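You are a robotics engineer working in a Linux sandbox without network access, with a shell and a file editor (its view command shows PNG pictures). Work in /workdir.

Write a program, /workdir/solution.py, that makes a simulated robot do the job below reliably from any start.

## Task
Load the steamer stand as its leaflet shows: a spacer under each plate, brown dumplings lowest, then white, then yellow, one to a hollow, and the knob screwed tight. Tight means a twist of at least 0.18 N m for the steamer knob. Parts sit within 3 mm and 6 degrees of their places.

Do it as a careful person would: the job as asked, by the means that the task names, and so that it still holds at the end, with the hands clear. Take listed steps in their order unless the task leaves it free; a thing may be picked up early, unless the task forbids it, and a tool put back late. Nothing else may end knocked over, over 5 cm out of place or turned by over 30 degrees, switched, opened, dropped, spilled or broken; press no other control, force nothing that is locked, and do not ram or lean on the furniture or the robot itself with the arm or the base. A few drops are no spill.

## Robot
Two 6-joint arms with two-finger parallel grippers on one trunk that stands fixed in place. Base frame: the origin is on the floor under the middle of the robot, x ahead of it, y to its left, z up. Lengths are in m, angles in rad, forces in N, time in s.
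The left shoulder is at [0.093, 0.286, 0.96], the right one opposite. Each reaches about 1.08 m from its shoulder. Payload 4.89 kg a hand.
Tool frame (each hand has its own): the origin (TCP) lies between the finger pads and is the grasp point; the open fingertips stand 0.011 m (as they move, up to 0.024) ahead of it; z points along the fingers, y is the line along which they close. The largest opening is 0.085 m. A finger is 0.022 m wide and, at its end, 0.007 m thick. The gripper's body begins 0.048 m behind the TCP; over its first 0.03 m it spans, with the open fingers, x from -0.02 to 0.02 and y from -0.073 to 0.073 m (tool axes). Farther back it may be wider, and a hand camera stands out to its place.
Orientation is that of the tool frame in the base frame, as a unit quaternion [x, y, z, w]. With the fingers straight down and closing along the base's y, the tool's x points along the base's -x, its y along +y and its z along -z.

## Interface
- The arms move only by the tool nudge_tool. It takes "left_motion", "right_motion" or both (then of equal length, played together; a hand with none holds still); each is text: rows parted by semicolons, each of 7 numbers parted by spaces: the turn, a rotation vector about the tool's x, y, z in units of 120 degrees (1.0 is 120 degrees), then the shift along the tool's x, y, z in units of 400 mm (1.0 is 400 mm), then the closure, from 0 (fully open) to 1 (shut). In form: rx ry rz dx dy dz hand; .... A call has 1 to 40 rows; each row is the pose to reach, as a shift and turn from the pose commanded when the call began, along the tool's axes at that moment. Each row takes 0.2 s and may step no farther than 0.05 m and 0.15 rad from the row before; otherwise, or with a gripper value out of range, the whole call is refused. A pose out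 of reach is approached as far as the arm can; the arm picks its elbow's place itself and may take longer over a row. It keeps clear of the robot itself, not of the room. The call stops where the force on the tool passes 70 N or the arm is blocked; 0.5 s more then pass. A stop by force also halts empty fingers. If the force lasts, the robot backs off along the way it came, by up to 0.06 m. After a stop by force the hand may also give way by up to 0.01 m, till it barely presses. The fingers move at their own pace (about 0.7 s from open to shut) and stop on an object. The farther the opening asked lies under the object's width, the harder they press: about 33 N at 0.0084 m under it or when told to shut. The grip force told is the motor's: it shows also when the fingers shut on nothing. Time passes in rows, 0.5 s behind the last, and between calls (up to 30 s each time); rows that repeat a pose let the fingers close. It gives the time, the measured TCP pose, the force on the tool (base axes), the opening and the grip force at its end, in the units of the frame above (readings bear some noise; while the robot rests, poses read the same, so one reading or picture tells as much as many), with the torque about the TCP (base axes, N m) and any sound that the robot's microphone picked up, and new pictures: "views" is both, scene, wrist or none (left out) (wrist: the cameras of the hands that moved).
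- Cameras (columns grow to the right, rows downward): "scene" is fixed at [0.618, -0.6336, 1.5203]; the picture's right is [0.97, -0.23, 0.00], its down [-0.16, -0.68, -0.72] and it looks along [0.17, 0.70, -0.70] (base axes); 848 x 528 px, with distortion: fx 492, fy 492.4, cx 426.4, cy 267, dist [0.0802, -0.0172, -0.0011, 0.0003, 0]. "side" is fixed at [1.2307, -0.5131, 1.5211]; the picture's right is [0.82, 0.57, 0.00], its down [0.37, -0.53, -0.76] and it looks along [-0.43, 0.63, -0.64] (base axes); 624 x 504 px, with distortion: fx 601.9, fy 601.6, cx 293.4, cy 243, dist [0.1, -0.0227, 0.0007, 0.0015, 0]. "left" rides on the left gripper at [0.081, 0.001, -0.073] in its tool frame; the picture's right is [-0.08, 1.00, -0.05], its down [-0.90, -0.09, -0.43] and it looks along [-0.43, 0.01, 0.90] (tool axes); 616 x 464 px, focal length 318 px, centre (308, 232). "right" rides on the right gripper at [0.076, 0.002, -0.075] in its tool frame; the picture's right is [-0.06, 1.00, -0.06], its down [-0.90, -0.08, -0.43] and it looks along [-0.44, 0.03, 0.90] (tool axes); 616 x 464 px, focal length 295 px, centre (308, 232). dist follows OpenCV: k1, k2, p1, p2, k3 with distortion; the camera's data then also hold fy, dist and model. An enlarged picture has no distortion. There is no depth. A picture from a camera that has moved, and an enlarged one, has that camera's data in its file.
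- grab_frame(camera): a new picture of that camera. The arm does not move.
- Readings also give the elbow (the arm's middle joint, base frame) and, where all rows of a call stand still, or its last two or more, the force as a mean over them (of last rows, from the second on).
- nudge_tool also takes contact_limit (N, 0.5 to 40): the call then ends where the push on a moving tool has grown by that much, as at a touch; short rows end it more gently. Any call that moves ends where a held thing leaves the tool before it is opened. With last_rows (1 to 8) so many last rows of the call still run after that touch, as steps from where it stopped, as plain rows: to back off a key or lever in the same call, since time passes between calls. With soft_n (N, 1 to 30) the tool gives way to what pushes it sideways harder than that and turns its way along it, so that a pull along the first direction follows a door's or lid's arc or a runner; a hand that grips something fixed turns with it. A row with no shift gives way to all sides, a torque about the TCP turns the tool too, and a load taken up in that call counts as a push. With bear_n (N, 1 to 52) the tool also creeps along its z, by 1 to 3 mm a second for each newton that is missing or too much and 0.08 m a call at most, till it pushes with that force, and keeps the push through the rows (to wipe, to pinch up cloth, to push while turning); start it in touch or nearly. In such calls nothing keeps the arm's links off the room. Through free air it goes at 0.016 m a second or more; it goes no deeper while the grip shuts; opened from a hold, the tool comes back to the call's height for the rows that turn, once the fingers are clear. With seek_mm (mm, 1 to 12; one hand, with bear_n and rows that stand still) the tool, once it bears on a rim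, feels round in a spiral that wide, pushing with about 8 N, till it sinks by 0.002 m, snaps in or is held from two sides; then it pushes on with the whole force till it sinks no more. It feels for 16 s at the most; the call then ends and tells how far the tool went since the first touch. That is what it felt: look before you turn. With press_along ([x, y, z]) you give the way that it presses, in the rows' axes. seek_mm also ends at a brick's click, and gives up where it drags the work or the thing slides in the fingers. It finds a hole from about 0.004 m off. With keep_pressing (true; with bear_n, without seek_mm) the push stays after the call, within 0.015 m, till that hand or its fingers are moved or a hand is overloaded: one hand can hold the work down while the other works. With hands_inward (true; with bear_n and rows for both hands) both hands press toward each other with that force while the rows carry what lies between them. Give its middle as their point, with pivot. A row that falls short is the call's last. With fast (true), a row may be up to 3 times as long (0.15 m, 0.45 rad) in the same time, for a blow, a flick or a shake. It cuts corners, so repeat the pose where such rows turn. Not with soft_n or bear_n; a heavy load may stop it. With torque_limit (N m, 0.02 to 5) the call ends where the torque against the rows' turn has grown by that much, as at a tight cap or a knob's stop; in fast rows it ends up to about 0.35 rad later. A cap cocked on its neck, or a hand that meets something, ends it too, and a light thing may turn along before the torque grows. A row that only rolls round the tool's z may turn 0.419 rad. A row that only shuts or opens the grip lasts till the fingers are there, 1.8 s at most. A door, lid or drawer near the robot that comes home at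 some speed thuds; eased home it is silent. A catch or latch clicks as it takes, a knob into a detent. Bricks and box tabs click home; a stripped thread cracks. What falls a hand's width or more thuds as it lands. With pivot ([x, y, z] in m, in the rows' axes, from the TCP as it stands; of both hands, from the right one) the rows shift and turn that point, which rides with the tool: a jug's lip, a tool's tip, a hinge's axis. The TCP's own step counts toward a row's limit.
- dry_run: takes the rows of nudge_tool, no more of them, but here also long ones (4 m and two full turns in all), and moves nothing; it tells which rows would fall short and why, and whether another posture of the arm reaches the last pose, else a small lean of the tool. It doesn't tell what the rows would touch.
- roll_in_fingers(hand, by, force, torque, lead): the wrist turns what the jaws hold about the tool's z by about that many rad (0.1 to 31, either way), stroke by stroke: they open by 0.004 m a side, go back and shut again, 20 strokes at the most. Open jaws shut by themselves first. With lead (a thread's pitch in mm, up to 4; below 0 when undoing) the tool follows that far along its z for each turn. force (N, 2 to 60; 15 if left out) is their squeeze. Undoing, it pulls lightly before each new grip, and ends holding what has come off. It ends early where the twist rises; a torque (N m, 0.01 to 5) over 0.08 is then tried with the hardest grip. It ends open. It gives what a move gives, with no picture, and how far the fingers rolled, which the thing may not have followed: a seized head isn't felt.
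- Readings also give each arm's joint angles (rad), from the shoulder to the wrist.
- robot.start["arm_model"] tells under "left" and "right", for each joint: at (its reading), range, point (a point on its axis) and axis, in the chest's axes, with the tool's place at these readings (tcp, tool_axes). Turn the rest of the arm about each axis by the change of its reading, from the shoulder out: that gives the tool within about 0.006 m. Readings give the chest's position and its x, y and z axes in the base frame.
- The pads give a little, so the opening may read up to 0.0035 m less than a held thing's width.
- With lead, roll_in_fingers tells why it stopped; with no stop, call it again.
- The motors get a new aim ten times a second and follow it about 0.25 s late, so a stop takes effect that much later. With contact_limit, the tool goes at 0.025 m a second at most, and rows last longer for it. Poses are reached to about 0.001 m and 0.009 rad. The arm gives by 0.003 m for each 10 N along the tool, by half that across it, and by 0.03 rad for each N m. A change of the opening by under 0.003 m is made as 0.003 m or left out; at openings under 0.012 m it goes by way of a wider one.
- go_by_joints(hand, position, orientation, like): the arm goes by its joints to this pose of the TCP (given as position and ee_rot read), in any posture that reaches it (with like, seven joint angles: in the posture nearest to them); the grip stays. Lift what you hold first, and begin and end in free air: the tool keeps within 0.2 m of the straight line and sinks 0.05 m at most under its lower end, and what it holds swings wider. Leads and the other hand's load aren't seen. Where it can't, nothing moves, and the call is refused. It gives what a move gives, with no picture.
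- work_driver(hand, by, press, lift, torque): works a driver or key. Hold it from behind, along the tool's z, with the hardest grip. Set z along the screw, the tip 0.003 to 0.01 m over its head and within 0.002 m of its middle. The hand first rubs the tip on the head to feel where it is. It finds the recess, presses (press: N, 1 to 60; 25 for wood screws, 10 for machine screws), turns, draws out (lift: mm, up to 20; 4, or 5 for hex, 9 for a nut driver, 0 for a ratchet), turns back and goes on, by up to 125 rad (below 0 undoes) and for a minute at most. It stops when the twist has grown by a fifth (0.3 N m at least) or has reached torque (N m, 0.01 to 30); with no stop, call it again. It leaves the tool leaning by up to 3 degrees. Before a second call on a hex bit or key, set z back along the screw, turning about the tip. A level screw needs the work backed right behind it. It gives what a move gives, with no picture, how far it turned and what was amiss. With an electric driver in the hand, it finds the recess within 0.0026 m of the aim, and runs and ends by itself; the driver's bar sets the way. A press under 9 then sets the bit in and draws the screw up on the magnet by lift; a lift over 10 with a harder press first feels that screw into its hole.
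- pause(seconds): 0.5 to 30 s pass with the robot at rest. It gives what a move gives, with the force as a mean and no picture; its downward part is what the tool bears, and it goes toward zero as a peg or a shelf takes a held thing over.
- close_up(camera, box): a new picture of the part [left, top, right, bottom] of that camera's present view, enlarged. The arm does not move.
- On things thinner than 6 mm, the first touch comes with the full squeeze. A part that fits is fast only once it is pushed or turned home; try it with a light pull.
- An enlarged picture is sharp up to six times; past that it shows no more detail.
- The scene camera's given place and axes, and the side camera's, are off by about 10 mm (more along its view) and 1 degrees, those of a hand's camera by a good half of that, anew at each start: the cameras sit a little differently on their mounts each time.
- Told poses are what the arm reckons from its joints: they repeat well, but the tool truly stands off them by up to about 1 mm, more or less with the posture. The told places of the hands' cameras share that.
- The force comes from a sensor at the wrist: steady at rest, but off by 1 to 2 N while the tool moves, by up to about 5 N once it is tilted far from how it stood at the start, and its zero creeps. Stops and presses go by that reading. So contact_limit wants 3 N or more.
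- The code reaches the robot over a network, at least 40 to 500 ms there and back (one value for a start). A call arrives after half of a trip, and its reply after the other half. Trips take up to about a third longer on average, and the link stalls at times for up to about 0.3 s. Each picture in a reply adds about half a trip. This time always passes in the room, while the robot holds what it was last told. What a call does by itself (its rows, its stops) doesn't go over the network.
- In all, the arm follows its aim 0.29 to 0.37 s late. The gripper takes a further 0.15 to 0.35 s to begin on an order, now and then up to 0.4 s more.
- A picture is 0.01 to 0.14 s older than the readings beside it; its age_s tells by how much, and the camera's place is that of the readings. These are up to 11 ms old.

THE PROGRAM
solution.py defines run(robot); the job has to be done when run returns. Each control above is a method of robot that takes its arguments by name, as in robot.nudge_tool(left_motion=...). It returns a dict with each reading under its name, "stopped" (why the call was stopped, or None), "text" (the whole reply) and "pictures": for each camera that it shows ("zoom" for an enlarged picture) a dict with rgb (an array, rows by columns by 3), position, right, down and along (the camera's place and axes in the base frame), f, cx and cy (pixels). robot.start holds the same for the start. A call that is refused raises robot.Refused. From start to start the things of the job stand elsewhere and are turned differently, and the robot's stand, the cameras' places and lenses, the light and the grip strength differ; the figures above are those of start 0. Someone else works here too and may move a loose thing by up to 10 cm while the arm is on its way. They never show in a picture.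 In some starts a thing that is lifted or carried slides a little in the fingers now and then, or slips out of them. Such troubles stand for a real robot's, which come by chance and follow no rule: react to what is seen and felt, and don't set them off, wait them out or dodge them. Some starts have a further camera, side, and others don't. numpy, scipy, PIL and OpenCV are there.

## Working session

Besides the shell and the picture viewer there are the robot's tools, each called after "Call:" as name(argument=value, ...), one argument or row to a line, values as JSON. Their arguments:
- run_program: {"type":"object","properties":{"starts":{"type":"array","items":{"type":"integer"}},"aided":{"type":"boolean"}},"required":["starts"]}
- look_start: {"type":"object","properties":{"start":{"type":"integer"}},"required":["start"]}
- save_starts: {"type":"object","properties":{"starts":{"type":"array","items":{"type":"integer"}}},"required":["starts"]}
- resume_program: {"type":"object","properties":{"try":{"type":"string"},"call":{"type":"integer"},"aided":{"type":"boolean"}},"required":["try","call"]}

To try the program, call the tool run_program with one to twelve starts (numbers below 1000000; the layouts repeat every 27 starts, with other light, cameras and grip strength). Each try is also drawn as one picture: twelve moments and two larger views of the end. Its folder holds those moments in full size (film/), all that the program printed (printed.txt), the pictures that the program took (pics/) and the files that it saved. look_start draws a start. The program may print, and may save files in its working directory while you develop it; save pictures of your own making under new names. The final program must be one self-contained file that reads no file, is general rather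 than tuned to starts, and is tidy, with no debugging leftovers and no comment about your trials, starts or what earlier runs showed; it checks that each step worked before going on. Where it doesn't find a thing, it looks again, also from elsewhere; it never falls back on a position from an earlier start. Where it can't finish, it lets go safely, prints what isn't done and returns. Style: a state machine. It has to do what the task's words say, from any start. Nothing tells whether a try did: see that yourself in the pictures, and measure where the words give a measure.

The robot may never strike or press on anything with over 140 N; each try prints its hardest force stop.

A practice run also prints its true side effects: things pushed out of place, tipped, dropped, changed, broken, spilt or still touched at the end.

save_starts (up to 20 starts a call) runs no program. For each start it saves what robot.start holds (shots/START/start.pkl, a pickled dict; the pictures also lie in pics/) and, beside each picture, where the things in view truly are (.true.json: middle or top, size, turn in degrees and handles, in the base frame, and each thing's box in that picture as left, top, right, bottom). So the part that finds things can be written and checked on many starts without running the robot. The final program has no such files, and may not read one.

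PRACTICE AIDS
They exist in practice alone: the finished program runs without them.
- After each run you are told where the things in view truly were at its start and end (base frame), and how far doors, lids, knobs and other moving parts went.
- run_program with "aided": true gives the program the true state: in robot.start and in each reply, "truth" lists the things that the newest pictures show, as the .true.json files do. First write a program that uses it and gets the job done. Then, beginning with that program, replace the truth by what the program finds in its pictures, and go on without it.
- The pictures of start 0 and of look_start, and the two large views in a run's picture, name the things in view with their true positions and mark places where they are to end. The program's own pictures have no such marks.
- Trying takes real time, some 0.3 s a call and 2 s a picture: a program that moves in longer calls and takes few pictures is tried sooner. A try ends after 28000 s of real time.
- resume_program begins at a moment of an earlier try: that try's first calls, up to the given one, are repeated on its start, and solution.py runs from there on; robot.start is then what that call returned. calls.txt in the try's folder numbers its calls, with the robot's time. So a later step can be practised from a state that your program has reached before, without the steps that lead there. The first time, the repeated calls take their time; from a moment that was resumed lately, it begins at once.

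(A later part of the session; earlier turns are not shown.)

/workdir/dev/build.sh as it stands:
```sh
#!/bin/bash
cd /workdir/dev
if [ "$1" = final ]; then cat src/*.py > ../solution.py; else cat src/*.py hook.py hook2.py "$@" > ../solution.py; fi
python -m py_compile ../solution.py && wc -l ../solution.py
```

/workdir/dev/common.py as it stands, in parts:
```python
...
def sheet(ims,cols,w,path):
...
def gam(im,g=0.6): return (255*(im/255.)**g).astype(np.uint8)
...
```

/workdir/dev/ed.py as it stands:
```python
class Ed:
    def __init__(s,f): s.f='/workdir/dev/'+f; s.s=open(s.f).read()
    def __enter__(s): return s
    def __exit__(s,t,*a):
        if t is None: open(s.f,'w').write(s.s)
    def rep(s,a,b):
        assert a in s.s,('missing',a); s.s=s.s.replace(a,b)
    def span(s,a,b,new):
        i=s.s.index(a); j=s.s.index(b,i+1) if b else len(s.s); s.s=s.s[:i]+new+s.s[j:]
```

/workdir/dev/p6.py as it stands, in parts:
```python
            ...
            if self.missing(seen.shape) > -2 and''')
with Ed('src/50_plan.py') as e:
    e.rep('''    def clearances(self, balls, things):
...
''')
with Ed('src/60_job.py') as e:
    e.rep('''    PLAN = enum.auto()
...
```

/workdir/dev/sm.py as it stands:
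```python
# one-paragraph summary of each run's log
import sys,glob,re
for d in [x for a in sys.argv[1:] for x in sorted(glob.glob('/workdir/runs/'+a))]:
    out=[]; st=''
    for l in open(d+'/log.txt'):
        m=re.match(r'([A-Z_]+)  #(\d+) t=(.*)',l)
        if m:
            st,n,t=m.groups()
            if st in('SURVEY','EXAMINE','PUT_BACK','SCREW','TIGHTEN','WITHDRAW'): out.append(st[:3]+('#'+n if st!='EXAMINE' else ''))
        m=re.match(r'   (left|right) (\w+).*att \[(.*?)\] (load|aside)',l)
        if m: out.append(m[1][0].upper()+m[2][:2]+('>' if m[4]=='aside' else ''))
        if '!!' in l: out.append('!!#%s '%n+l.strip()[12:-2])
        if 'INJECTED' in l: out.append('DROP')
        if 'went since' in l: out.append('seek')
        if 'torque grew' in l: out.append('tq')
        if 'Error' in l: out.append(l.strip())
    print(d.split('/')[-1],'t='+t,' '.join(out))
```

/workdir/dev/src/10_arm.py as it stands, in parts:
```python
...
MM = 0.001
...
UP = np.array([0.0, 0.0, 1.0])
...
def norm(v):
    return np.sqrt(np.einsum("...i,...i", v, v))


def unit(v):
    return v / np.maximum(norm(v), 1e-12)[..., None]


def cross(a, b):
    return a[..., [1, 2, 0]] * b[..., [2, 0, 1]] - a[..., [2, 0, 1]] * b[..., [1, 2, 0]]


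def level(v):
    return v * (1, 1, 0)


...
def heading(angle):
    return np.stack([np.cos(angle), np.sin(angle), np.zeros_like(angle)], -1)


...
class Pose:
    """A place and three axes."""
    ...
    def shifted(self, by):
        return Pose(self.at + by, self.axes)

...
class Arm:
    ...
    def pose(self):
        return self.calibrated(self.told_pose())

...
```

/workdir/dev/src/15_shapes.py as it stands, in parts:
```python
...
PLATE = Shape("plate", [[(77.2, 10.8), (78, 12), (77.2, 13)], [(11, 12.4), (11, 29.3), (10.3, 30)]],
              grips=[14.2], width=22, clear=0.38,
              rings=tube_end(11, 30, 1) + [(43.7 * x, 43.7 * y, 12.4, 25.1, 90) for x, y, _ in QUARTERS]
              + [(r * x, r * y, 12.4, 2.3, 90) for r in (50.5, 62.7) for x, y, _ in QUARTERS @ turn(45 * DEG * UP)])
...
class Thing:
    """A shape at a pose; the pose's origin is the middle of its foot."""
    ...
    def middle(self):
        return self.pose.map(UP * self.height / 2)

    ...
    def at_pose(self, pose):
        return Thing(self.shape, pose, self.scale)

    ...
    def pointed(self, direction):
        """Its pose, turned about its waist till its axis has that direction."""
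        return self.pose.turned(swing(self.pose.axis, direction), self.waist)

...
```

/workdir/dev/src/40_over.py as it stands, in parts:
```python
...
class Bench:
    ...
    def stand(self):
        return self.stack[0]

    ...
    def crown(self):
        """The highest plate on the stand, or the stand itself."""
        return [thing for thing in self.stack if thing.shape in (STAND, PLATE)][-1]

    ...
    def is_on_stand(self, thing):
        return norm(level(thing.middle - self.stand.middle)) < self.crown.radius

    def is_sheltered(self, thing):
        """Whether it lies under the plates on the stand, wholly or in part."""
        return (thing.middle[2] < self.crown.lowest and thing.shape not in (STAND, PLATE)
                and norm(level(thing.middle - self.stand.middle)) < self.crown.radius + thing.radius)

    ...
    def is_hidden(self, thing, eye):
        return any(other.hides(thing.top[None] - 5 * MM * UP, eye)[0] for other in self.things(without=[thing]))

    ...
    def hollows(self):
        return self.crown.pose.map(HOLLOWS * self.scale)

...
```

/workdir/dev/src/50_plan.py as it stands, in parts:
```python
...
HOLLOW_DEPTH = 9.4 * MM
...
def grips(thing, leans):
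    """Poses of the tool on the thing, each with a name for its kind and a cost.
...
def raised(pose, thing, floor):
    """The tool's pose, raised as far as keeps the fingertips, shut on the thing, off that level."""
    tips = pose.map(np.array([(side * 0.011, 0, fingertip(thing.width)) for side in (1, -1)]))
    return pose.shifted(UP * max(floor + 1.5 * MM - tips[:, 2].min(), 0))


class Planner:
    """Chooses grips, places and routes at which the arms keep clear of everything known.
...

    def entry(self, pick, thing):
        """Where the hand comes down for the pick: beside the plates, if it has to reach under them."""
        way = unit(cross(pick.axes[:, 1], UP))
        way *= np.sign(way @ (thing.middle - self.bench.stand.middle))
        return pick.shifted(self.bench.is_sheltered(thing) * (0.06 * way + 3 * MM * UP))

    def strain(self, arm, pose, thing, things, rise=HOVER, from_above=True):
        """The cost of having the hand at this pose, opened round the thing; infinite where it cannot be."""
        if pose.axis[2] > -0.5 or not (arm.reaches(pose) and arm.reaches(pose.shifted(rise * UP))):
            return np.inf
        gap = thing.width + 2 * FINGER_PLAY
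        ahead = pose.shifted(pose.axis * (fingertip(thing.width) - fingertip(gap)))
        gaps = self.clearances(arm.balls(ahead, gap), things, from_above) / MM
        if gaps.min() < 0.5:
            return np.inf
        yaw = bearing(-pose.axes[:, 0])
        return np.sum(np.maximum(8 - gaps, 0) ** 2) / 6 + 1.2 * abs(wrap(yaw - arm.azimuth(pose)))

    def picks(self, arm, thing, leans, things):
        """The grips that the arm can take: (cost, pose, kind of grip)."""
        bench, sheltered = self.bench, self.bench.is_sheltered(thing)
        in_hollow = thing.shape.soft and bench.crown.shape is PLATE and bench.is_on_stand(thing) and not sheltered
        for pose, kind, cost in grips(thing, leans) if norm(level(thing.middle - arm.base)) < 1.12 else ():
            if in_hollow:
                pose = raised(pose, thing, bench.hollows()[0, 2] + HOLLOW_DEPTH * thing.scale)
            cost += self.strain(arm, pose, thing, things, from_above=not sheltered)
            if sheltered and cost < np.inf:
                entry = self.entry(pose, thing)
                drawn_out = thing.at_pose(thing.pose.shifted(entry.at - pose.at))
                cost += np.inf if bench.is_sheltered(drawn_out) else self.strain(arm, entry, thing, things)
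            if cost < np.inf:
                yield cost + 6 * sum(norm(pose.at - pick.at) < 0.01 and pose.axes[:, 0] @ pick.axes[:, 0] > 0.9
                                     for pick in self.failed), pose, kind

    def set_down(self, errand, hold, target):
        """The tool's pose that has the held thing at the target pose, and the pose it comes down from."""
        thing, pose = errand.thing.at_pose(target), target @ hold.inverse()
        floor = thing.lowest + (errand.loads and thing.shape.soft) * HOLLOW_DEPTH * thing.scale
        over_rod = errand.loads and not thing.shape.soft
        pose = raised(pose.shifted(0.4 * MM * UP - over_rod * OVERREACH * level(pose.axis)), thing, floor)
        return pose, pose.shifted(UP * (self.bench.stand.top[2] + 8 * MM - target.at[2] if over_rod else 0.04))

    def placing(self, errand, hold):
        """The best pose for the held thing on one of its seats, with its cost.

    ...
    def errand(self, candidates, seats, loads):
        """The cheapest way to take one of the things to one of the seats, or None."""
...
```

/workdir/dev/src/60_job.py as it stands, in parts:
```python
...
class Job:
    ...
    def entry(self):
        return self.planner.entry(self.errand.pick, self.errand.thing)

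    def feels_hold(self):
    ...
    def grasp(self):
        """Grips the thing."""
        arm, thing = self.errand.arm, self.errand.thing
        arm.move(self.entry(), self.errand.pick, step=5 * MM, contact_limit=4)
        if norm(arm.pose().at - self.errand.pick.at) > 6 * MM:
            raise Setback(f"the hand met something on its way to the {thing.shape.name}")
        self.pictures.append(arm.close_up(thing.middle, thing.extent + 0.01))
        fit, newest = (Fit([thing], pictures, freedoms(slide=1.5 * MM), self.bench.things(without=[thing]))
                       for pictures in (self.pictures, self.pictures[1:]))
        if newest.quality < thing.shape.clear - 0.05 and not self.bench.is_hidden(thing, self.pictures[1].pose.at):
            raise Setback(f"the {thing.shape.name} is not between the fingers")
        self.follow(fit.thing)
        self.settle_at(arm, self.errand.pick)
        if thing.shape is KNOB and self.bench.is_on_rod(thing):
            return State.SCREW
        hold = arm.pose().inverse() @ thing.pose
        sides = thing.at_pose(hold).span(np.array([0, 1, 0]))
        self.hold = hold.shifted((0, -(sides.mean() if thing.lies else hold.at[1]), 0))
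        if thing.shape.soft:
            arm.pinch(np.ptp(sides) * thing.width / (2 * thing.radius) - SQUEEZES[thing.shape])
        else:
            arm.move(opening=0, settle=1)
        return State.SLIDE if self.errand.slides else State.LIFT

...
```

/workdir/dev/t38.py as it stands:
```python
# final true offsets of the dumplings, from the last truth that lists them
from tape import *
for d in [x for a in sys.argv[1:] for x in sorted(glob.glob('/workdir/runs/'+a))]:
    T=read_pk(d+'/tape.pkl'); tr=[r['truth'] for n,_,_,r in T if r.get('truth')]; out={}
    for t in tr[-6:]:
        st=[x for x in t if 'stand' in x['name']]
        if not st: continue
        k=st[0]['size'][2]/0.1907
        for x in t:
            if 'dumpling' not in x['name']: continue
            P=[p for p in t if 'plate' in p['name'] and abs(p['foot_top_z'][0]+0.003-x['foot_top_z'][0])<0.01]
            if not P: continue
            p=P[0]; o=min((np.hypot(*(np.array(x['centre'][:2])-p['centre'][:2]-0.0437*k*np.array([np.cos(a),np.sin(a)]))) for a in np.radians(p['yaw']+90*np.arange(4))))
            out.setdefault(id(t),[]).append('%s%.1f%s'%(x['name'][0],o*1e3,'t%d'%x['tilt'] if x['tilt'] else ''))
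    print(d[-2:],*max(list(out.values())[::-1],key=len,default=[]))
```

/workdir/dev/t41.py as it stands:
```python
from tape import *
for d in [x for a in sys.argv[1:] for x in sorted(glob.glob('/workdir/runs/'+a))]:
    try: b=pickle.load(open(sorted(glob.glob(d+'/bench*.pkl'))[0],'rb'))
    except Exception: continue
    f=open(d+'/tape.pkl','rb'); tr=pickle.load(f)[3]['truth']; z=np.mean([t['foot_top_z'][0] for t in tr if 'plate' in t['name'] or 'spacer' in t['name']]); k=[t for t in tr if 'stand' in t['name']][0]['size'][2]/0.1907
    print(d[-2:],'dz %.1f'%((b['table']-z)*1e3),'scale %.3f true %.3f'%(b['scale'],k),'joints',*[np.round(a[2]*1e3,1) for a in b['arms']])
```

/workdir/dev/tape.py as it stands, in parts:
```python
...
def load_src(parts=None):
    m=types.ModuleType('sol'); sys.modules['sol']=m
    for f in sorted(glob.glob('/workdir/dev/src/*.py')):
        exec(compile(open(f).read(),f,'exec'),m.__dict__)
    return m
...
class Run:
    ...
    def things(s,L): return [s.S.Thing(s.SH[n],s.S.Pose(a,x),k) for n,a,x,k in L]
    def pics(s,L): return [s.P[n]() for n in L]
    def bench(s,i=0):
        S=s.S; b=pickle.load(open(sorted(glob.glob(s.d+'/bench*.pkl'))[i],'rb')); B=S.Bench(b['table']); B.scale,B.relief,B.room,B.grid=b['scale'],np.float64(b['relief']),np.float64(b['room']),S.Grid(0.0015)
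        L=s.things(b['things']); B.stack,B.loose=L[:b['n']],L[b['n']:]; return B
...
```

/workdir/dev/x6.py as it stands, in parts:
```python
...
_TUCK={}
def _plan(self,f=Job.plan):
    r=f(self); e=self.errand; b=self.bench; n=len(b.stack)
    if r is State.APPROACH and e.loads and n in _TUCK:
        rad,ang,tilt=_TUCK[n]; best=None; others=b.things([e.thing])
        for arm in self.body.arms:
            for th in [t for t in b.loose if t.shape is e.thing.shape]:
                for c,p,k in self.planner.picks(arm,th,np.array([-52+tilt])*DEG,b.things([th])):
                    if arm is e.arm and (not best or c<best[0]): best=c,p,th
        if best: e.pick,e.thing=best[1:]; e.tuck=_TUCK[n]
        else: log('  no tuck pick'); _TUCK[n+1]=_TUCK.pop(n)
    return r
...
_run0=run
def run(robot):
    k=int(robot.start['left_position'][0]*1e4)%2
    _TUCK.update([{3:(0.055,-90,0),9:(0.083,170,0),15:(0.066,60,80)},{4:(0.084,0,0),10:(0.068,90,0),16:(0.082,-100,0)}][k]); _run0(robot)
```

View /workdir/pics/a.png

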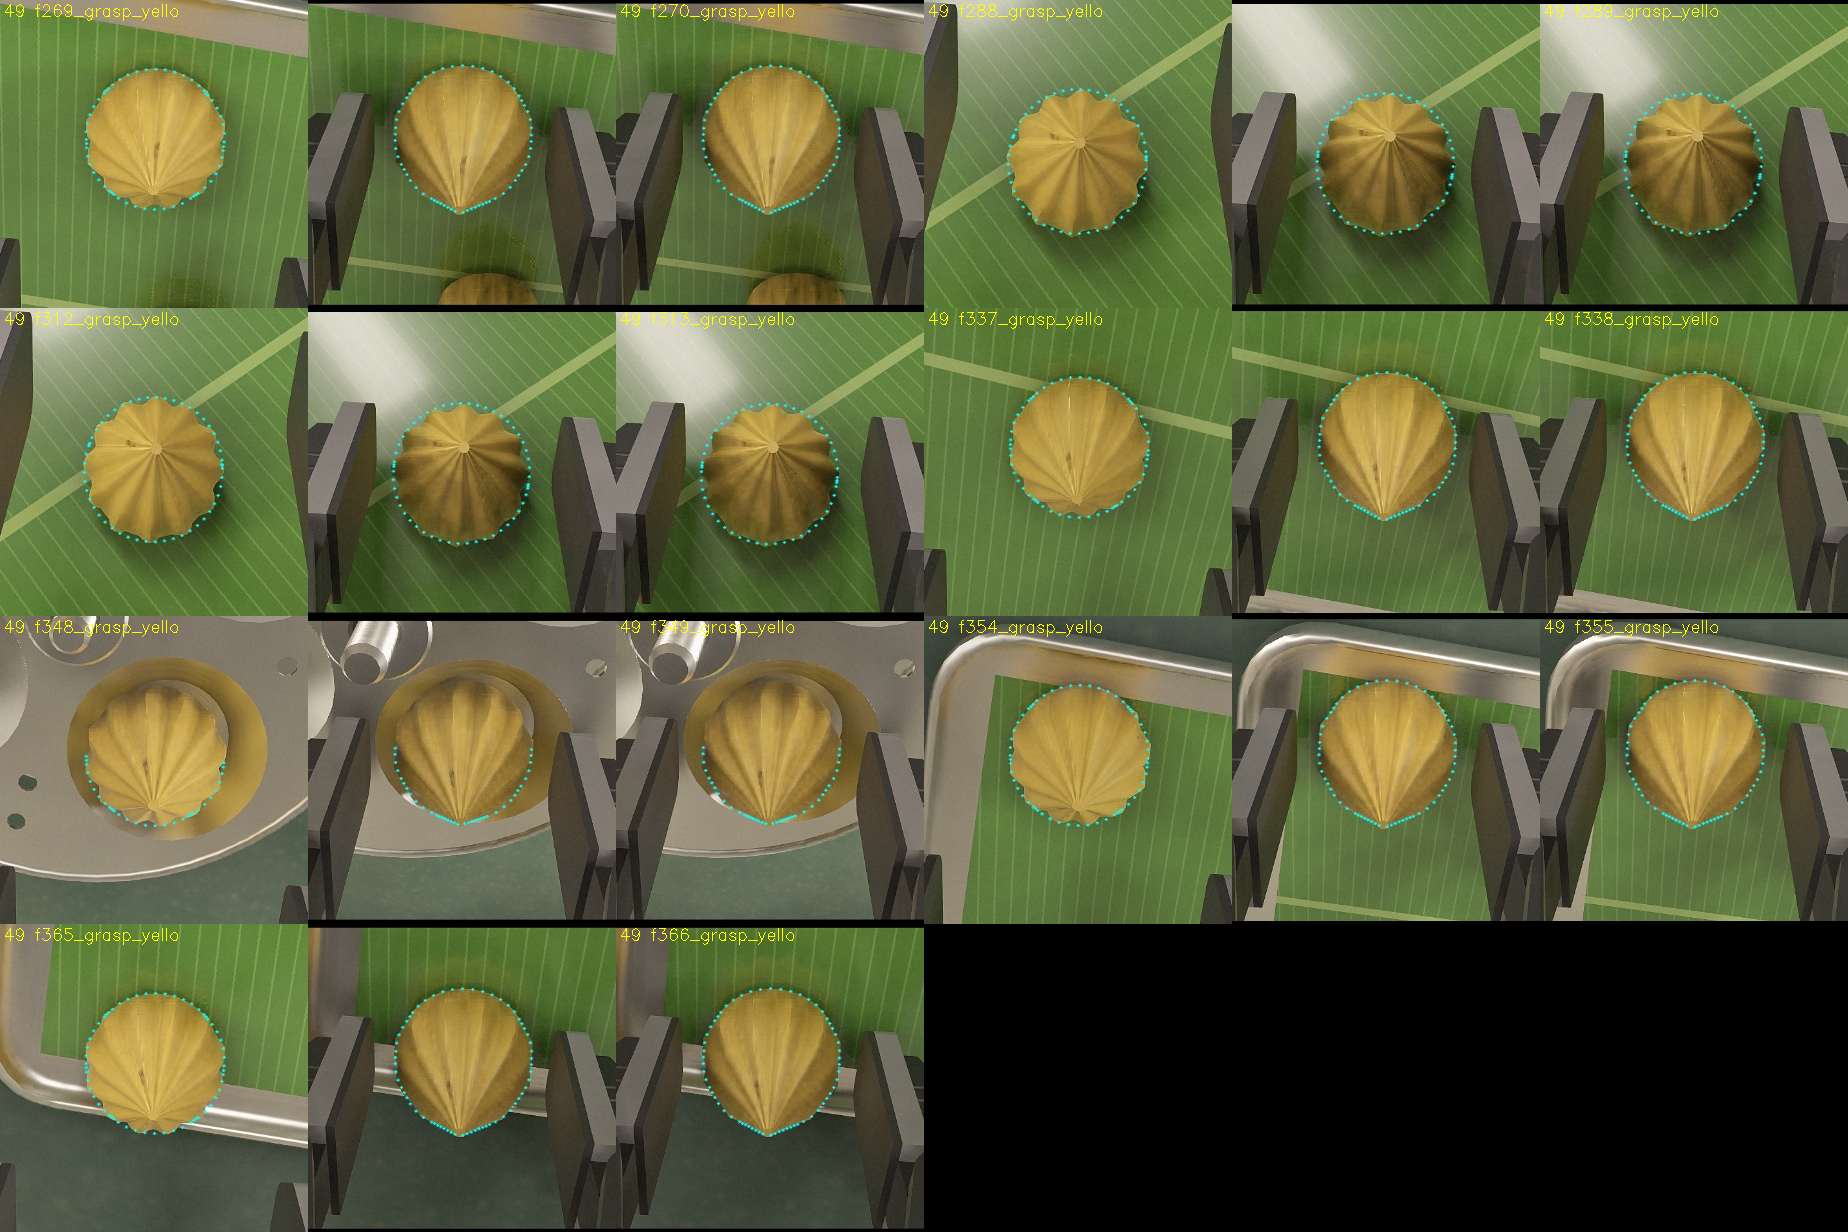

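```bash
cd /workdir/dev && cat > t48.py <<'E'
# which sheltered places can be picked from?
from tape import *
import time
S=load_src()
for a in sys.argv[1:]:
    d,i=a.split(':'); R=Run(S,d); B=R.bench(int(i)); P=S.Planner(R.body,B); print(a,len(B.stack),B.stand.middle.round(3),'scale %.2f'%B.scale)
    for shape,rad,lie in ((S.BROWN,0.055,0),(S.BROWN,0.084,0),(S.WHITE,0.066,1),(S.WHITE,0.08,1),(S.YELLOW,0.066,1),(S.YELLOW,0.082,2)):
        s=''
        for ang in np.arange(0,360,30)*S.DEG:
            t=S.Thing(shape,S.Pose(B.stand.pose.at+rad*B.scale*S.heading(ang)),B.scale)
            if lie: t.pose=t.pointed(S.heading(ang+(lie-1)*np.pi/2))
            t.pose=t.pose.shifted(S.UP*(B.table+(rad<0.07)*0.007-t.lowest))
            n=sum(1 for arm in R.body.arms for _ in P.picks(arm,t,S.ANY_LEAN,B.things())); m=sum(1 for arm in R.body.arms for _ in P.picks(arm,t,S.ANY_LEAN,B.stack))
            s+=' %2d/%-2d'%(n,m)
        print(shape.name[:6],rad,lie,s,flush=True)
E
python t48.py 039_start50:3 > /tmp/o1 & python t48.py 039_start56:3 > /tmp/o2; wait; cat /tmp/o1 /tmp/o2
```

```text
039_start50:3 15 [0.857 0.18  0.831] scale 1.01
brown  0.055 0   0/0   0/0   0/0   0/0   0/0   0/0   0/0   0/0   0/0   0/0   0/0   0/0 
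brown  0.084 0   0/0   0/0   6/6  26/26 26/26 26/28 18/36  6/36 17/47 16/21  0/0   0/0 
white  0.066 1   0/0   0/0   0/0   0/0   0/0   0/0   0/0   0/0   0/0   0/0   0/0   0/0 
white  0.08 1   0/0   0/0   8/8  23/23 27/27 27/30 22/41 18/41 16/39 13/20  0/0   0/0 
yellow 0.066 1   0/0   0/0   0/0   0/0   0/0   0/0   0/0   0/0   0/0   0/0   0/0   0/0 
yellow 0.082 2   0/0   0/0   8/8  25/25 29/29 30/33 20/45 26/44 18/44 15/19  0/0   0/0 
039_start56:3 9 [ 0.68  -0.074  0.828] scale 1.00
brown  0.055 0   0/0   0/0   0/0   0/0   0/0   0/0   0/0   0/0   0/0   0/0   0/0   0/0 
brown  0.084 0   0/0  16/16 49/49 90/90 104/104 89/89 85/85 93/93 88/88 36/36  0/1   0/5 
white  0.066 1   0/0   0/0   3/3   3/3   6/6   3/3   6/6   3/3   4/4   3/3   1/3   0/0 
white  0.08 1   0/0  16/16 48/48 82/82 96/96 89/89 82/82 81/81 87/87 41/43 13/28  0/15
yellow 0.066 1   0/0   0/0   3/3   3/3   6/6   3/3   6/6   3/3   4/4   3/3   2/3   0/0 
yellow 0.082 2   0/0  18/18 54/54 88/88 103/103 97/97 88/88 91/91 91/91 36/39 19/36  0/17
```

```bash
cd /workdir/dev && cat > p7.py <<'E'
from ed import Ed
with Ed('src/50_plan.py') as e:
    e.span('    def entry(self','    def strain(','''    def way_out(self, pick, thing):
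        """The shift that draws the hand and the thing out from under the plates; none if it lies open."""
        way = unit(cross(pick.axes[:, 1], UP))
        way *= np.sign(way @ (thing.middle - self.bench.stand.middle))
        return self.bench.is_sheltered(thing) * (0.06 * way + 3 * MM * UP)

''')
    e.span('''        bench, sheltered = self.bench, self.bench.is_sheltered(thing)''','''    def set_down''','''        bench, sheltered = self.bench, self.bench.is_sheltered(thing)
        in_hollow = thing.shape.soft and bench.crown.shape is PLATE and bench.is_on_stand(thing)
        for pose, kind, cost in grips(thing, leans) if norm(level(thing.middle - arm.base)) < 1.12 else ():
            if sheltered:
                pose, strain = self.reach_under(arm, pose, thing, things)
            else:
                pose = raised(pose, thing, bench.hollows()[0, 2] + HOLLOW_DEPTH * thing.scale) if in_hollow else pose
                strain = self.strain(arm, pose, thing, things)
            if strain < np.inf:
                yield cost + strain + 6 * sum(norm(pose.at - pick.at) < 0.01 and pose.axes[:, 0] @ pick.axes[:, 0] > 0.9
                                              for pick in self.failed), pose, kind

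    def reach_under(self, arm, pose, thing, things):
        """The grip on a thing under the plates, less deep if need be, and its strain."""
        way = self.way_out(pose, thing)
        if not self.bench.is_sheltered(thing.at_pose(thing.pose.shifted(way))):
            for shortfall in (0, 4, 7):
                pick = pose.shifted(shortfall * MM * unit(way))
                strain = 3 * shortfall + self.strain(arm, pick, thing, things, from_above=False)
                if strain < np.inf:
                    return pick, strain + self.strain(arm, pick.shifted(way), thing, things)
        return pose, np.inf

''')
with Ed('src/60_job.py') as e:
    e.rep('''        return self.planner.entry(self.errand.pick, self.errand.thing)
''','''        """Where the hand comes down for its pick."""
        return self.errand.pick.shifted(self.planner.way_out(self.errand.pick, self.errand.thing))
''')
    e.rep('''        if newest.quality < thing.shape.clear - 0.05 and not self.bench.is_hidden(thing, self.pictures[1].pose.at):
''','''        hidden = self.bench.is_hidden(thing, self.pictures[1].pose.at)
        if newest.quality < thing.shape.clear - (0.13 if thing.shape.soft else 0.05) and not hidden:
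''')
E
python p7.py; python t48.py 039_start50:3 > /tmp/o1 & python t48.py 039_start56:3 > /tmp/o2; wait; cat /tmp/o1 /tmp/o2
```

```text
039_start50:3 15 [0.857 0.18  0.831] scale 1.01
brown  0.055 0   0/0   0/0   0/0   0/0   0/0   0/0   0/0   0/0   0/0   0/0   0/0   0/0 
brown  0.084 0   0/0   0/0  13/13 35/35 38/38 41/43 34/58 18/60 30/64 22/33  0/0   0/0 
white  0.066 1   0/0   0/0   0/0   7/7   7/7   7/7   9/11  2/11  3/7   4/4   0/0   0/0 
white  0.08 1   0/0   0/0  14/14 34/34 39/39 44/47 35/62 36/65 37/61 23/33  0/0   0/0 
yellow 0.066 1   0/0   0/0   0/0   6/6   6/6   6/6   7/9   2/9   3/7   4/4   0/0   0/0 
yellow 0.082 2   0/0   0/0  14/14 34/34 40/40 44/47 30/63 42/67 38/62 29/35  0/0   0/0 
039_start56:3 9 [ 0.68  -0.074  0.828] scale 1.00
brown  0.055 0   0/0   0/0   2/2   2/2   4/4   2/2   4/4   2/2   2/2   2/2   0/2   0/0 
brown  0.084 0   0/3  23/23 63/63 111/111 125/125 113/113 107/107 117/117 106/106 49/51  0/1   0/7 
white  0.066 1   0/0   3/3  17/17 27/27 37/37 30/30 34/34 27/27 34/34 20/20 11/17  0/7 
white  0.08 1   0/0  24/24 63/63 106/106 121/121 119/119 106/106 107/107 109/109 56/59 23/38  0/21
yellow 0.066 1   0/0   2/2  14/14 20/20 30/30 23/23 28/28 21/21 27/27 16/16 10/14  0/4 
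yellow 0.082 2   0/1  29/29 75/75 119/119 133/133 136/136 121/121 127/127 118/118 59/66 25/42  0/24
```

```bash
cd /workdir/dev && python - <<'E'
from ed import Ed
with Ed('x6.py') as e:
    e.rep('-52','-58')
    e.rep("e.loads and n in _TUCK:","e.loads and n in _TUCK and e.thing.shape.soft and not e.slides:")
    e.rep("e.tuck=_TUCK[n]","e.tuck=_TUCK[n]; e.pick=e.pick@Pose((-0.0037,0,-0.006))")
    e.rep("if arm is e.arm and","if arm is e.arm and self.planner.strain(arm,p@Pose((-0.0037,0,-0.006)),th,b.things([th]))<np.inf and")
    e.span("    _TUCK.update",None,"    _TUCK.update([{3:(0.058,-90,0),10:(0.083,170,0),16:(0.064,60,80)},{4:(0.06,100,0),10:(0.066,90,0),17:(0.082,-100,0)}][k]); _run0(robot)\n")
E
./build.sh x6.py
```

```text
2278 ../solution.py
```

Call:
run_program(
  starts=[55,56,57,58],
  aided=true,
)

```text
start 55: the program ran to its end; ended at 2276 s after 1208 calls; force stops 0; side effects: none; picture: runs/040_start55/film.png
truly, at the start (base frame, m): steamer stand middle [0.964, 0.037, 0.844], turned -7.0 degrees; spacer tube middle [0.595, -0.229, 0.755], turned 95.0 degrees; steamer plate middle [0.743, 0.146, 0.758], turned -50.0 degrees; jaggery dumpling middle [0.742, -0.163, 0.758], turned -100.0 degrees; jaggery dumpling middle [0.855, -0.25, 0.758], turned 99.0 degrees; jaggery dumpling middle [0.739, -0.288, 0.758], turned 77.0 degrees; jaggery dumpling middle [0.716, -0.349, 0.758], turned -77.0 degrees; spacer tube middle [0.618, -0.061, 0.755], turned 126.0 degrees; steamer plate middle [0.759, 0.33, 0.758], turned -50.0 degrees; rice dumpling middle [0.811, -0.186, 0.763], turned -98.0 degrees; rice dumpling middle [0.862, -0.197, 0.763], turned -76.0 degrees; rice dumpling middle [0.842, -0.309, 0.763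], turned 158.0 degrees; rice dumpling middle [0.785, -0.38, 0.763], turned -127.0 degrees; spacer tube middle [0.704, -0.027, 0.755], turned -171.0 degrees; steamer plate middle [1.015, 0.297, 0.758], turned 61.0 degrees; saffron dumpling middle [0.8, -0.254, 0.765], turned -109.0 degrees
truly, at the end (base frame, m): steamer stand middle [0.801, -0.03, 0.844], turned -26.0 degrees; spacer tube middle [0.801, -0.03, 0.768], turned 90.0 degrees; steamer plate middle [0.801, -0.03, 0.855], turned -93.0 degrees; jaggery dumpling middle [0.847, -0.034, 0.796], turned -164.0 degrees; jaggery dumpling middle [0.799, -0.077, 0.796], turned 110.0 degrees; jaggery dumpling middle [0.804, 0.016, 0.796], turned 121.0 degrees; jaggery dumpling middle [0.754, -0.028, 0.796], turned -39.0 degrees; spacer tube middle [0.801, -0.031, 0.826], turned 117.0 degrees; steamer plate middle [0.8, -0.031, 0.797], turned -93.0 degrees; rice dumpling middle [0.798, -0.076, 0.859], turned -115.0 degrees; rice dumpling middle [0.804, 0.017, 0.859], turned -35.0 degrees; rice dumpling middle [0.756, -0.028, 0.859], turned 154.0 degrees; rice dumpling middle [0.849, -0.033, 0.859], turned -130.0 degrees; spacer tube middle [0.801, -0.03, 0.884], turned -36.0 degrees; steamer plate middle [0.8, -0.03, 0.913], turned -3.0 degrees; saffron dumpling middle [0.798, -0.075, 0.919], turned -159.0 degrees
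carry: the brown dumpling is not in the fingers
carry: tucked
carry: the spacer is not in the fingers
carry: the plate is not in the fingers
carry: no tuck place
Done: the stand is loaded and the knob is tight.

start 56: the program ran to its end; ended at 1187 s after 844 calls; force stops 0; side effects: none; picture: runs/040_start56/film.png
truly, at the start (base frame, m): steamer stand middle [0.848, 0.023, 0.828], turned 90.0 degrees; spacer tube middle [0.913, -0.114, 0.745], turned -155.0 degrees; steamer plate middle [0.681, 0.131, 0.748], turned 175.0 degrees; jaggery dumpling middle [0.765, -0.184, 0.748], turned 115.0 degrees; jaggery dumpling middle [0.879, -0.186, 0.748], turned -33.0 degrees; jaggery dumpling middle [0.751, -0.378, 0.748], turned 113.0 degrees; jaggery dumpling middle [0.823, -0.213, 0.748], turned 80.0 degrees; spacer tube middle [0.66, -0.388, 0.745], turned -146.0 degrees; steamer plate middle [0.719, 0.38, 0.748], turned -69.0 degrees; rice dumpling middle [0.763, -0.325, 0.753], turned 14.0 degrees; rice dumpling middle [0.821, -0.264, 0.753], turned 158.0 degrees; rice dumpling middle [0.828, -0.311, 0.753], turned -8.0 degrees; rice dumpling middle [0.817, -0.386, 0.753], turned -128.0 degrees; spacer tube middle [0.958, -0.304, 0.745], turned 123.0 degrees; steamer plate middle [0.879, 0.269, 0.748], turned -51.0 degrees; saffron dumpling middle [0.778, -0.243, 0.755], turned 175.0 degrees
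truly, at the end (base frame, m): steamer stand middle [0.665, -0.044, 0.828], turned 67.0 degrees; spacer tube middle [0.665, -0.044, 0.811], turned -174.0 degrees; steamer plate middle [0.665, -0.044, 0.838], turned -174.0 degrees; jaggery dumpling middle [0.662, -0.087, 0.783], turned 141.0 degrees; jaggery dumpling middle [0.707, -0.046, 0.783], turned 53.0 degrees; jaggery dumpling middle [0.667, -0.001, 0.783], turned 34.0 degrees; jaggery dumpling middle [0.621, -0.042, 0.783], turned 78.0 degrees; spacer tube middle [0.665, -0.044, 0.757], turned -119.0 degrees; steamer plate middle [0.664, -0.044, 0.784], turned -93.0 degrees; rice dumpling middle [0.623, -0.048, 0.841], turned 35.0 degrees; rice dumpling middle [0.671, -0.087, 0.841], turned -152.0 degrees; rice dumpling middle [0.708, -0.039, 0.841], turned 58.0 degrees; rice dumpling middle [0.66, -0.001, 0.841], turned -62.0 degrees; spacer tube middle [0.665, -0.044, 0.865], turned 133.0 degrees; steamer plate middle [0.665, -0.044, 0.892], turned -84.0 degrees; saffron dumpling middle [0.622, -0.048, 0.898], turned -165.0 degrees
carry: tucked
Done: the stand is loaded and the knob is tight.

start 57: the program ran to its end; ended at 1828 s after 1123 calls; force stops 0; side effects: none; picture: runs/040_start57/film.png
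truly, at the start (base frame, m): steamer stand middle [0.713, -0.121, 0.833], turned 115.0 degrees; spacer tube middle [0.79, -0.582, 0.75], turned 111.0 degrees; steamer plate middle [0.764, 0.118, 0.753], turned -71.0 degrees; jaggery dumpling middle [0.892, -0.28, 0.753], turned -139.0 degrees; jaggery dumpling middle [0.75, -0.371, 0.753], turned 133.0 degrees; jaggery dumpling middle [0.898, -0.337, 0.753], turned 113.0 degrees; jaggery dumpling middle [0.827, -0.291, 0.753], turned -97.0 degrees; spacer tube middle [0.982, -0.331, 0.75], turned 151.0 degrees; steamer plate middle [0.89, 0.358, 0.753], turned 41.0 degrees; rice dumpling middle [0.741, -0.485, 0.758], turned 126.0 degrees; rice dumpling middle [0.828, -0.364, 0.758], turned -22.0 degrees; rice dumpling middle [0.807, -0.419, 0.758], turned -148.0 degrees; rice dumpling middle [0.798, -0.466, 0.758], turned -87.0 degrees; spacer tube middle [0.897, -0.142, 0.75], turned -152.0 degrees; steamer plate middle [1.004, 0.172, 0.753], turned 160.0 degrees; saffron dumpling middle [0.741, -0.295, 0.76], turned 12.0 degrees
truly, at the end (base frame, m): steamer stand middle [0.711, -0.119, 0.833], turned 83.0 degrees; spacer tube middle [0.712, -0.119, 0.762], turned 107.0 degrees; steamer plate middle [0.711, -0.119, 0.789], turned -123.0 degrees; jaggery dumpling middle [0.747, -0.142, 0.788], turned -83.0 degrees; jaggery dumpling middle [0.736, -0.083, 0.788], turned -96.0 degrees; jaggery dumpling middle [0.688, -0.156, 0.788], turned 126.0 degrees; jaggery dumpling middle [0.676, -0.096, 0.788], turned -27.0 degrees; spacer tube middle [0.712, -0.119, 0.87], turned 140.0 degrees; steamer plate middle [0.712, -0.119, 0.843], turned -34.0 degrees; rice dumpling middle [0.737, -0.083, 0.847], turned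 152.0 degrees; rice dumpling middle [0.675, -0.096, 0.847], turned -26.0 degrees; rice dumpling middle [0.748, -0.143, 0.847], turned -152.0 degrees; rice dumpling middle [0.687, -0.155, 0.847], turned -15.0 degrees; spacer tube middle [0.711, -0.12, 0.816], turned 160.0 degrees; steamer plate middle [0.712, -0.119, 0.897], turned 146.0 degrees; saffron dumpling middle [0.748, -0.143, 0.903], turned -8.0 degrees
carry: no tuck place
lift: the yellow dumpling is not in the fingers
carry: the yellow dumpling is not in the fingers
carry: the yellow dumpling is not in the fingers
Done: the stand is loaded and the knob is tight.

start 58: the program ran to its end; ended at 1760 s after 1037 calls; force stops 0; side effects: none; picture: runs/040_start58/film.png
truly, at the start (base frame, m): steamer stand middle [0.794, 0.045, 0.836], turned -5.0 degrees; spacer tube middle [0.887, -0.045, 0.759], turned -166.0 degrees; steamer plate middle [0.805, 0.275, 0.762], turned 61.0 degrees; jaggery dumpling middle [0.76, -0.13, 0.762], turned -172.0 degrees; jaggery dumpling middle [0.812, -0.135, 0.762], turned -1.0 degrees; jaggery dumpling middle [0.781, -0.308, 0.762], turned 101.0 degrees; jaggery dumpling middle [0.876, -0.107, 0.762], turned 166.0 degrees; spacer tube middle [0.667, -0.024, 0.759], turned -100.0 degrees; steamer plate middle [0.804, 0.521, 0.762], turned -52.0 degrees; rice dumpling middle [0.748, -0.173, 0.766], turned -145.0 degrees; rice dumpling middle [0.819, -0.201, 0.767], turned 64.0 degrees; rice dumpling middle [0.753, -0.269, 0.766], turned -161.0 degrees; rice dumpling middle [0.883, -0.221, 0.767], turned 173.0 degrees; spacer tube middle [0.664, -0.075, 0.759], turned 96.0 degrees; steamer plate middle [1.028, 0.296, 0.762], turned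 -16.0 degrees; saffron dumpling middle [0.807, -0.265, 0.769], turned -122.0 degrees
truly, at the end (base frame, m): steamer stand middle [0.77, 0.012, 0.836], turned -73.0 degrees; spacer tube middle [0.77, 0.012, 0.87], turned 36.0 degrees; steamer plate middle [0.77, 0.013, 0.845], turned 23.0 degrees; jaggery dumpling middle [0.755, 0.049, 0.794], turned 121.0 degrees; jaggery dumpling middle [0.807, 0.027, 0.794], turned 38.0 degrees; jaggery dumpling middle [0.786, -0.026, 0.794], turned 153.0 degrees; jaggery dumpling middle [0.732, -0.004, 0.794], turned 129.0 degrees; spacer tube middle [0.77, 0.012, 0.82], turned -159.0 degrees; steamer plate middle [0.77, 0.012, 0.795], turned -157.0 degrees; rice dumpling middle [0.733, -0.004, 0.849], turned -164.0 degrees; rice dumpling middle [0.755, 0.049, 0.849], turned 27.0 degrees; rice dumpling middle [0.807, 0.029, 0.849], turned 177.0 degrees; rice dumpling middle [0.786, -0.024, 0.849], turned 120.0 degrees; spacer tube middle [0.77, 0.012, 0.77], turned 23.0 degrees; steamer plate middle [0.77, 0.013, 0.895], turned -67.0 degrees; saffron dumpling middle [0.784, -0.025, 0.901], turned -175.0 degrees
grasp: the knob is not between the fingers
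carry: no tuck place
grasp: the yellow dumpling is not between the fingers
carry: tucked
Done: the stand is loaded and the knob is tight.
```

```bash
cd /workdir/dev && sed -i "s/'SURVEY','EXAMINE'/'SURVEY','PEER','SLIDE','EXAMINE'/" sm.py && python sm.py '040*'; python t38.py '040*'; python t41.py '040*' | cut -c1-40; grep -h 'INJECTED\|scrutin' /workdir/runs/040*/log.txt | cut -c1-130
```

```text
040_start55 t=2267.2 Rsp> Lst> Rkn> Rsp Lpl Rbr !!#206 the brown dumpling is not in the fingers SUR#215 EXA Rbr Rbr DROP SUR#333 EXA EXA Rbr Rbr Rbr Rsp Lpl Rwh Rwh Rwh Rwh Lsp !!#688 the spacer is not in the fingers SUR#693 EXA EXA EXA Lsp> Lsp> EXA Rsp Lpl !!#844 the plate is not in the fingers SUR#851 EXA Lpl Rye Rye Rye Rye EXA Rye PUT#1045 SUR#1053 EXA Rye Rye Rkn SCR#1189 TIG#1194 tq Rkn WIT#1207
040_start56 t=1181.8 Lst> Rsp Lpl Rbr Rbr Rbr Rbr Rsp Lpl Rwh Rwh Rwh Rwh Rsp Lpl Rye Rye DROP SUR#608 EXA Rye Rye Lye> Lye> EXA Lye Rkn SCR#826 TIG#830 tq tq Rkn WIT#843
040_start57 t=1819.2 Rkn> Rsp Lpl Rbr Rbr Rbr Rbr Rsp Lpl Rwh Rwh PUT#336 SUR#344 EXA Rwh Rwh Rwh Rsp Lpl Rye Rye !!#590 the yellow dumpling is not in the fingers SUR#599 EXA Rye DROP SUR#695 EXA Rye !!#766 the yellow dumpling is not in the fingers SUR#775 EXA EXA Rye Lye> Lye> EXA Rye> Rye> EXA Lye> Lye> EXA Lye Lye> Lye> EXA Lye Rkn SCR#1102 TIG#1106 Rkn WIT#1122
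040_start58 t=1753.7 Lst> Rkn> !!#75 the knob is not between the fingers SUR#79 EXA Rkn> Rkn> EXA Rsp Lpl Rbr PUT#231 SUR#239 EXA Rbr Rbr Rbr Rbr Rsp Lpl Rwh Rwh Rwh Rwh Rsp Lpl Rye Lye Lye !!#665 the yellow dumpling is not between the fingers SUR#669 Rye DROP SUR#747 EXA Rye Rye Rye EXA Rye Lye> Lye> EXA Lye> Lye> EXA Lye Lye SLI#994 Rkn SCR#1018 TIG#1023 Rkn WIT#1036
55 j0.8 j1.5 j1.7t180 j0.7 r0.7 r0.8 r1.5 r1.6 s1.5
56 j0.4 j0.4 j0.8 j0.4 r1.2 r1.5 r0.5 r0.5 s0.5
57 j0.7 j1.4 j0.9 j1.4 r0.8 r1.6 r0.2 r0.8 s0.2
58 j0.8 j0.8 j0.9 j0.9 r1.2 r1.4 r0.3 r0.3 s2.0
55 dz 0.4 scale 1.067 true 1.064 joints 
56 dz -0.0 scale 0.996 true 0.991 joints
57 dz 0.1 scale 0.994 true 0.991 joints 
58 dz 0.1 scale 0.923 true 0.923 joints 
  scrutinised brown dumpling q0.94 5 pics tilt 0 truth: d=[-0.2 -0.   0.5] tilt=0
  INJECTED TUCK 0.06 220.0 0
  scrutinised brown dumpling q0.90 5 pics tilt 2 truth: d=[-0.   0.   0.9] tilt=180
  scrutinised knob q0.56 5 pics tilt 0 
  scrutinised spacer q0.38 5 pics tilt 52 
  scrutinised spacer q0.23 5 pics tilt 49 
  scrutinised spacer q0.81 5 pics tilt 90 truth: d=[-0.2  0.4  0.4] tilt=90
  scrutinised spacer q0.85 5 pics tilt 0 truth: d=[-0.3 -0.8 -0. ] tilt=180
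  scrutinised plate q0.70 5 pics tilt 0 truth: d=[0.5 0.4 0.8] tilt=0
  scrutinised yellow dumpling q0.89 5 pics tilt 0 truth: d=[ 0.3 -0.1  0.6] tilt=0
  scrutinised yellow dumpling q0.89 5 pics tilt 0 truth: d=[0.4 0.1 0.6] tilt=0
  INJECTED TUCK 0.064 130.0 80
  scrutinised yellow dumpling q0.86 5 pics tilt 130 
  scrutinised yellow dumpling q0.91 5 pics tilt 0 
  scrutinised white dumpling q0.99 5 pics tilt 0 truth: d=[-0.5  0.2 -0.4] tilt=0
  scrutinised yellow dumpling q0.94 5 pics tilt 0 
  INJECTED TUCK 0.064 119.99999999999999 80
  scrutinised yellow dumpling q0.82 4 pics tilt 58 
  scrutinised yellow dumpling q0.81 4 pics tilt 57 
  scrutinised yellow dumpling q0.79 5 pics tilt 130 
  scrutinised yellow dumpling q0.77 5 pics tilt 59 
  scrutinised yellow dumpling q0.85 5 pics tilt 108 
  scrutinised yellow dumpling q0.88 5 pics tilt 0 
  scrutinised yellow dumpling q0.86 5 pics tilt 0 
  scrutinised knob q0.85 5 pics tilt 0 
  scrutinised knob q0.85 5 pics tilt 0 
  scrutinised brown dumpling q0.90 5 pics tilt 0 truth: d=[-0.4  0.3  0.1] tilt=0
  INJECTED TUCK 0.064 119.99999999999999 80
  scrutinised yellow dumpling q0.86 5 pics tilt 130 
  scrutinised yellow dumpling q0.86 5 pics tilt 0 
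  scrutinised yellow dumpling q0.79 5 pics tilt 57 
  scrutinised yellow dumpling q0.92 5 pics tilt 0 
```

```bash
cd /workdir/dev && cat > t49.py <<'E'
from tape import *
S=load_src(); R=Run(S,'040_start55'); ims=[]; done=set()
for f in R.fits.values():
    if f['state']=='examine' and f['things'][0][0].startswith('brown') and tuple(f['pics']) not in done:
        done.add(tuple(f['pics'])); 
        for p in R.pics(f['pics']): ims.append(gam(np.ascontiguousarray(p.rgb[82:382,158:458,::-1]),0.8))
sheet(ims,5,300,'/workdir/pics/a.png')
E
python t49.py
```

```text
(no output)
```

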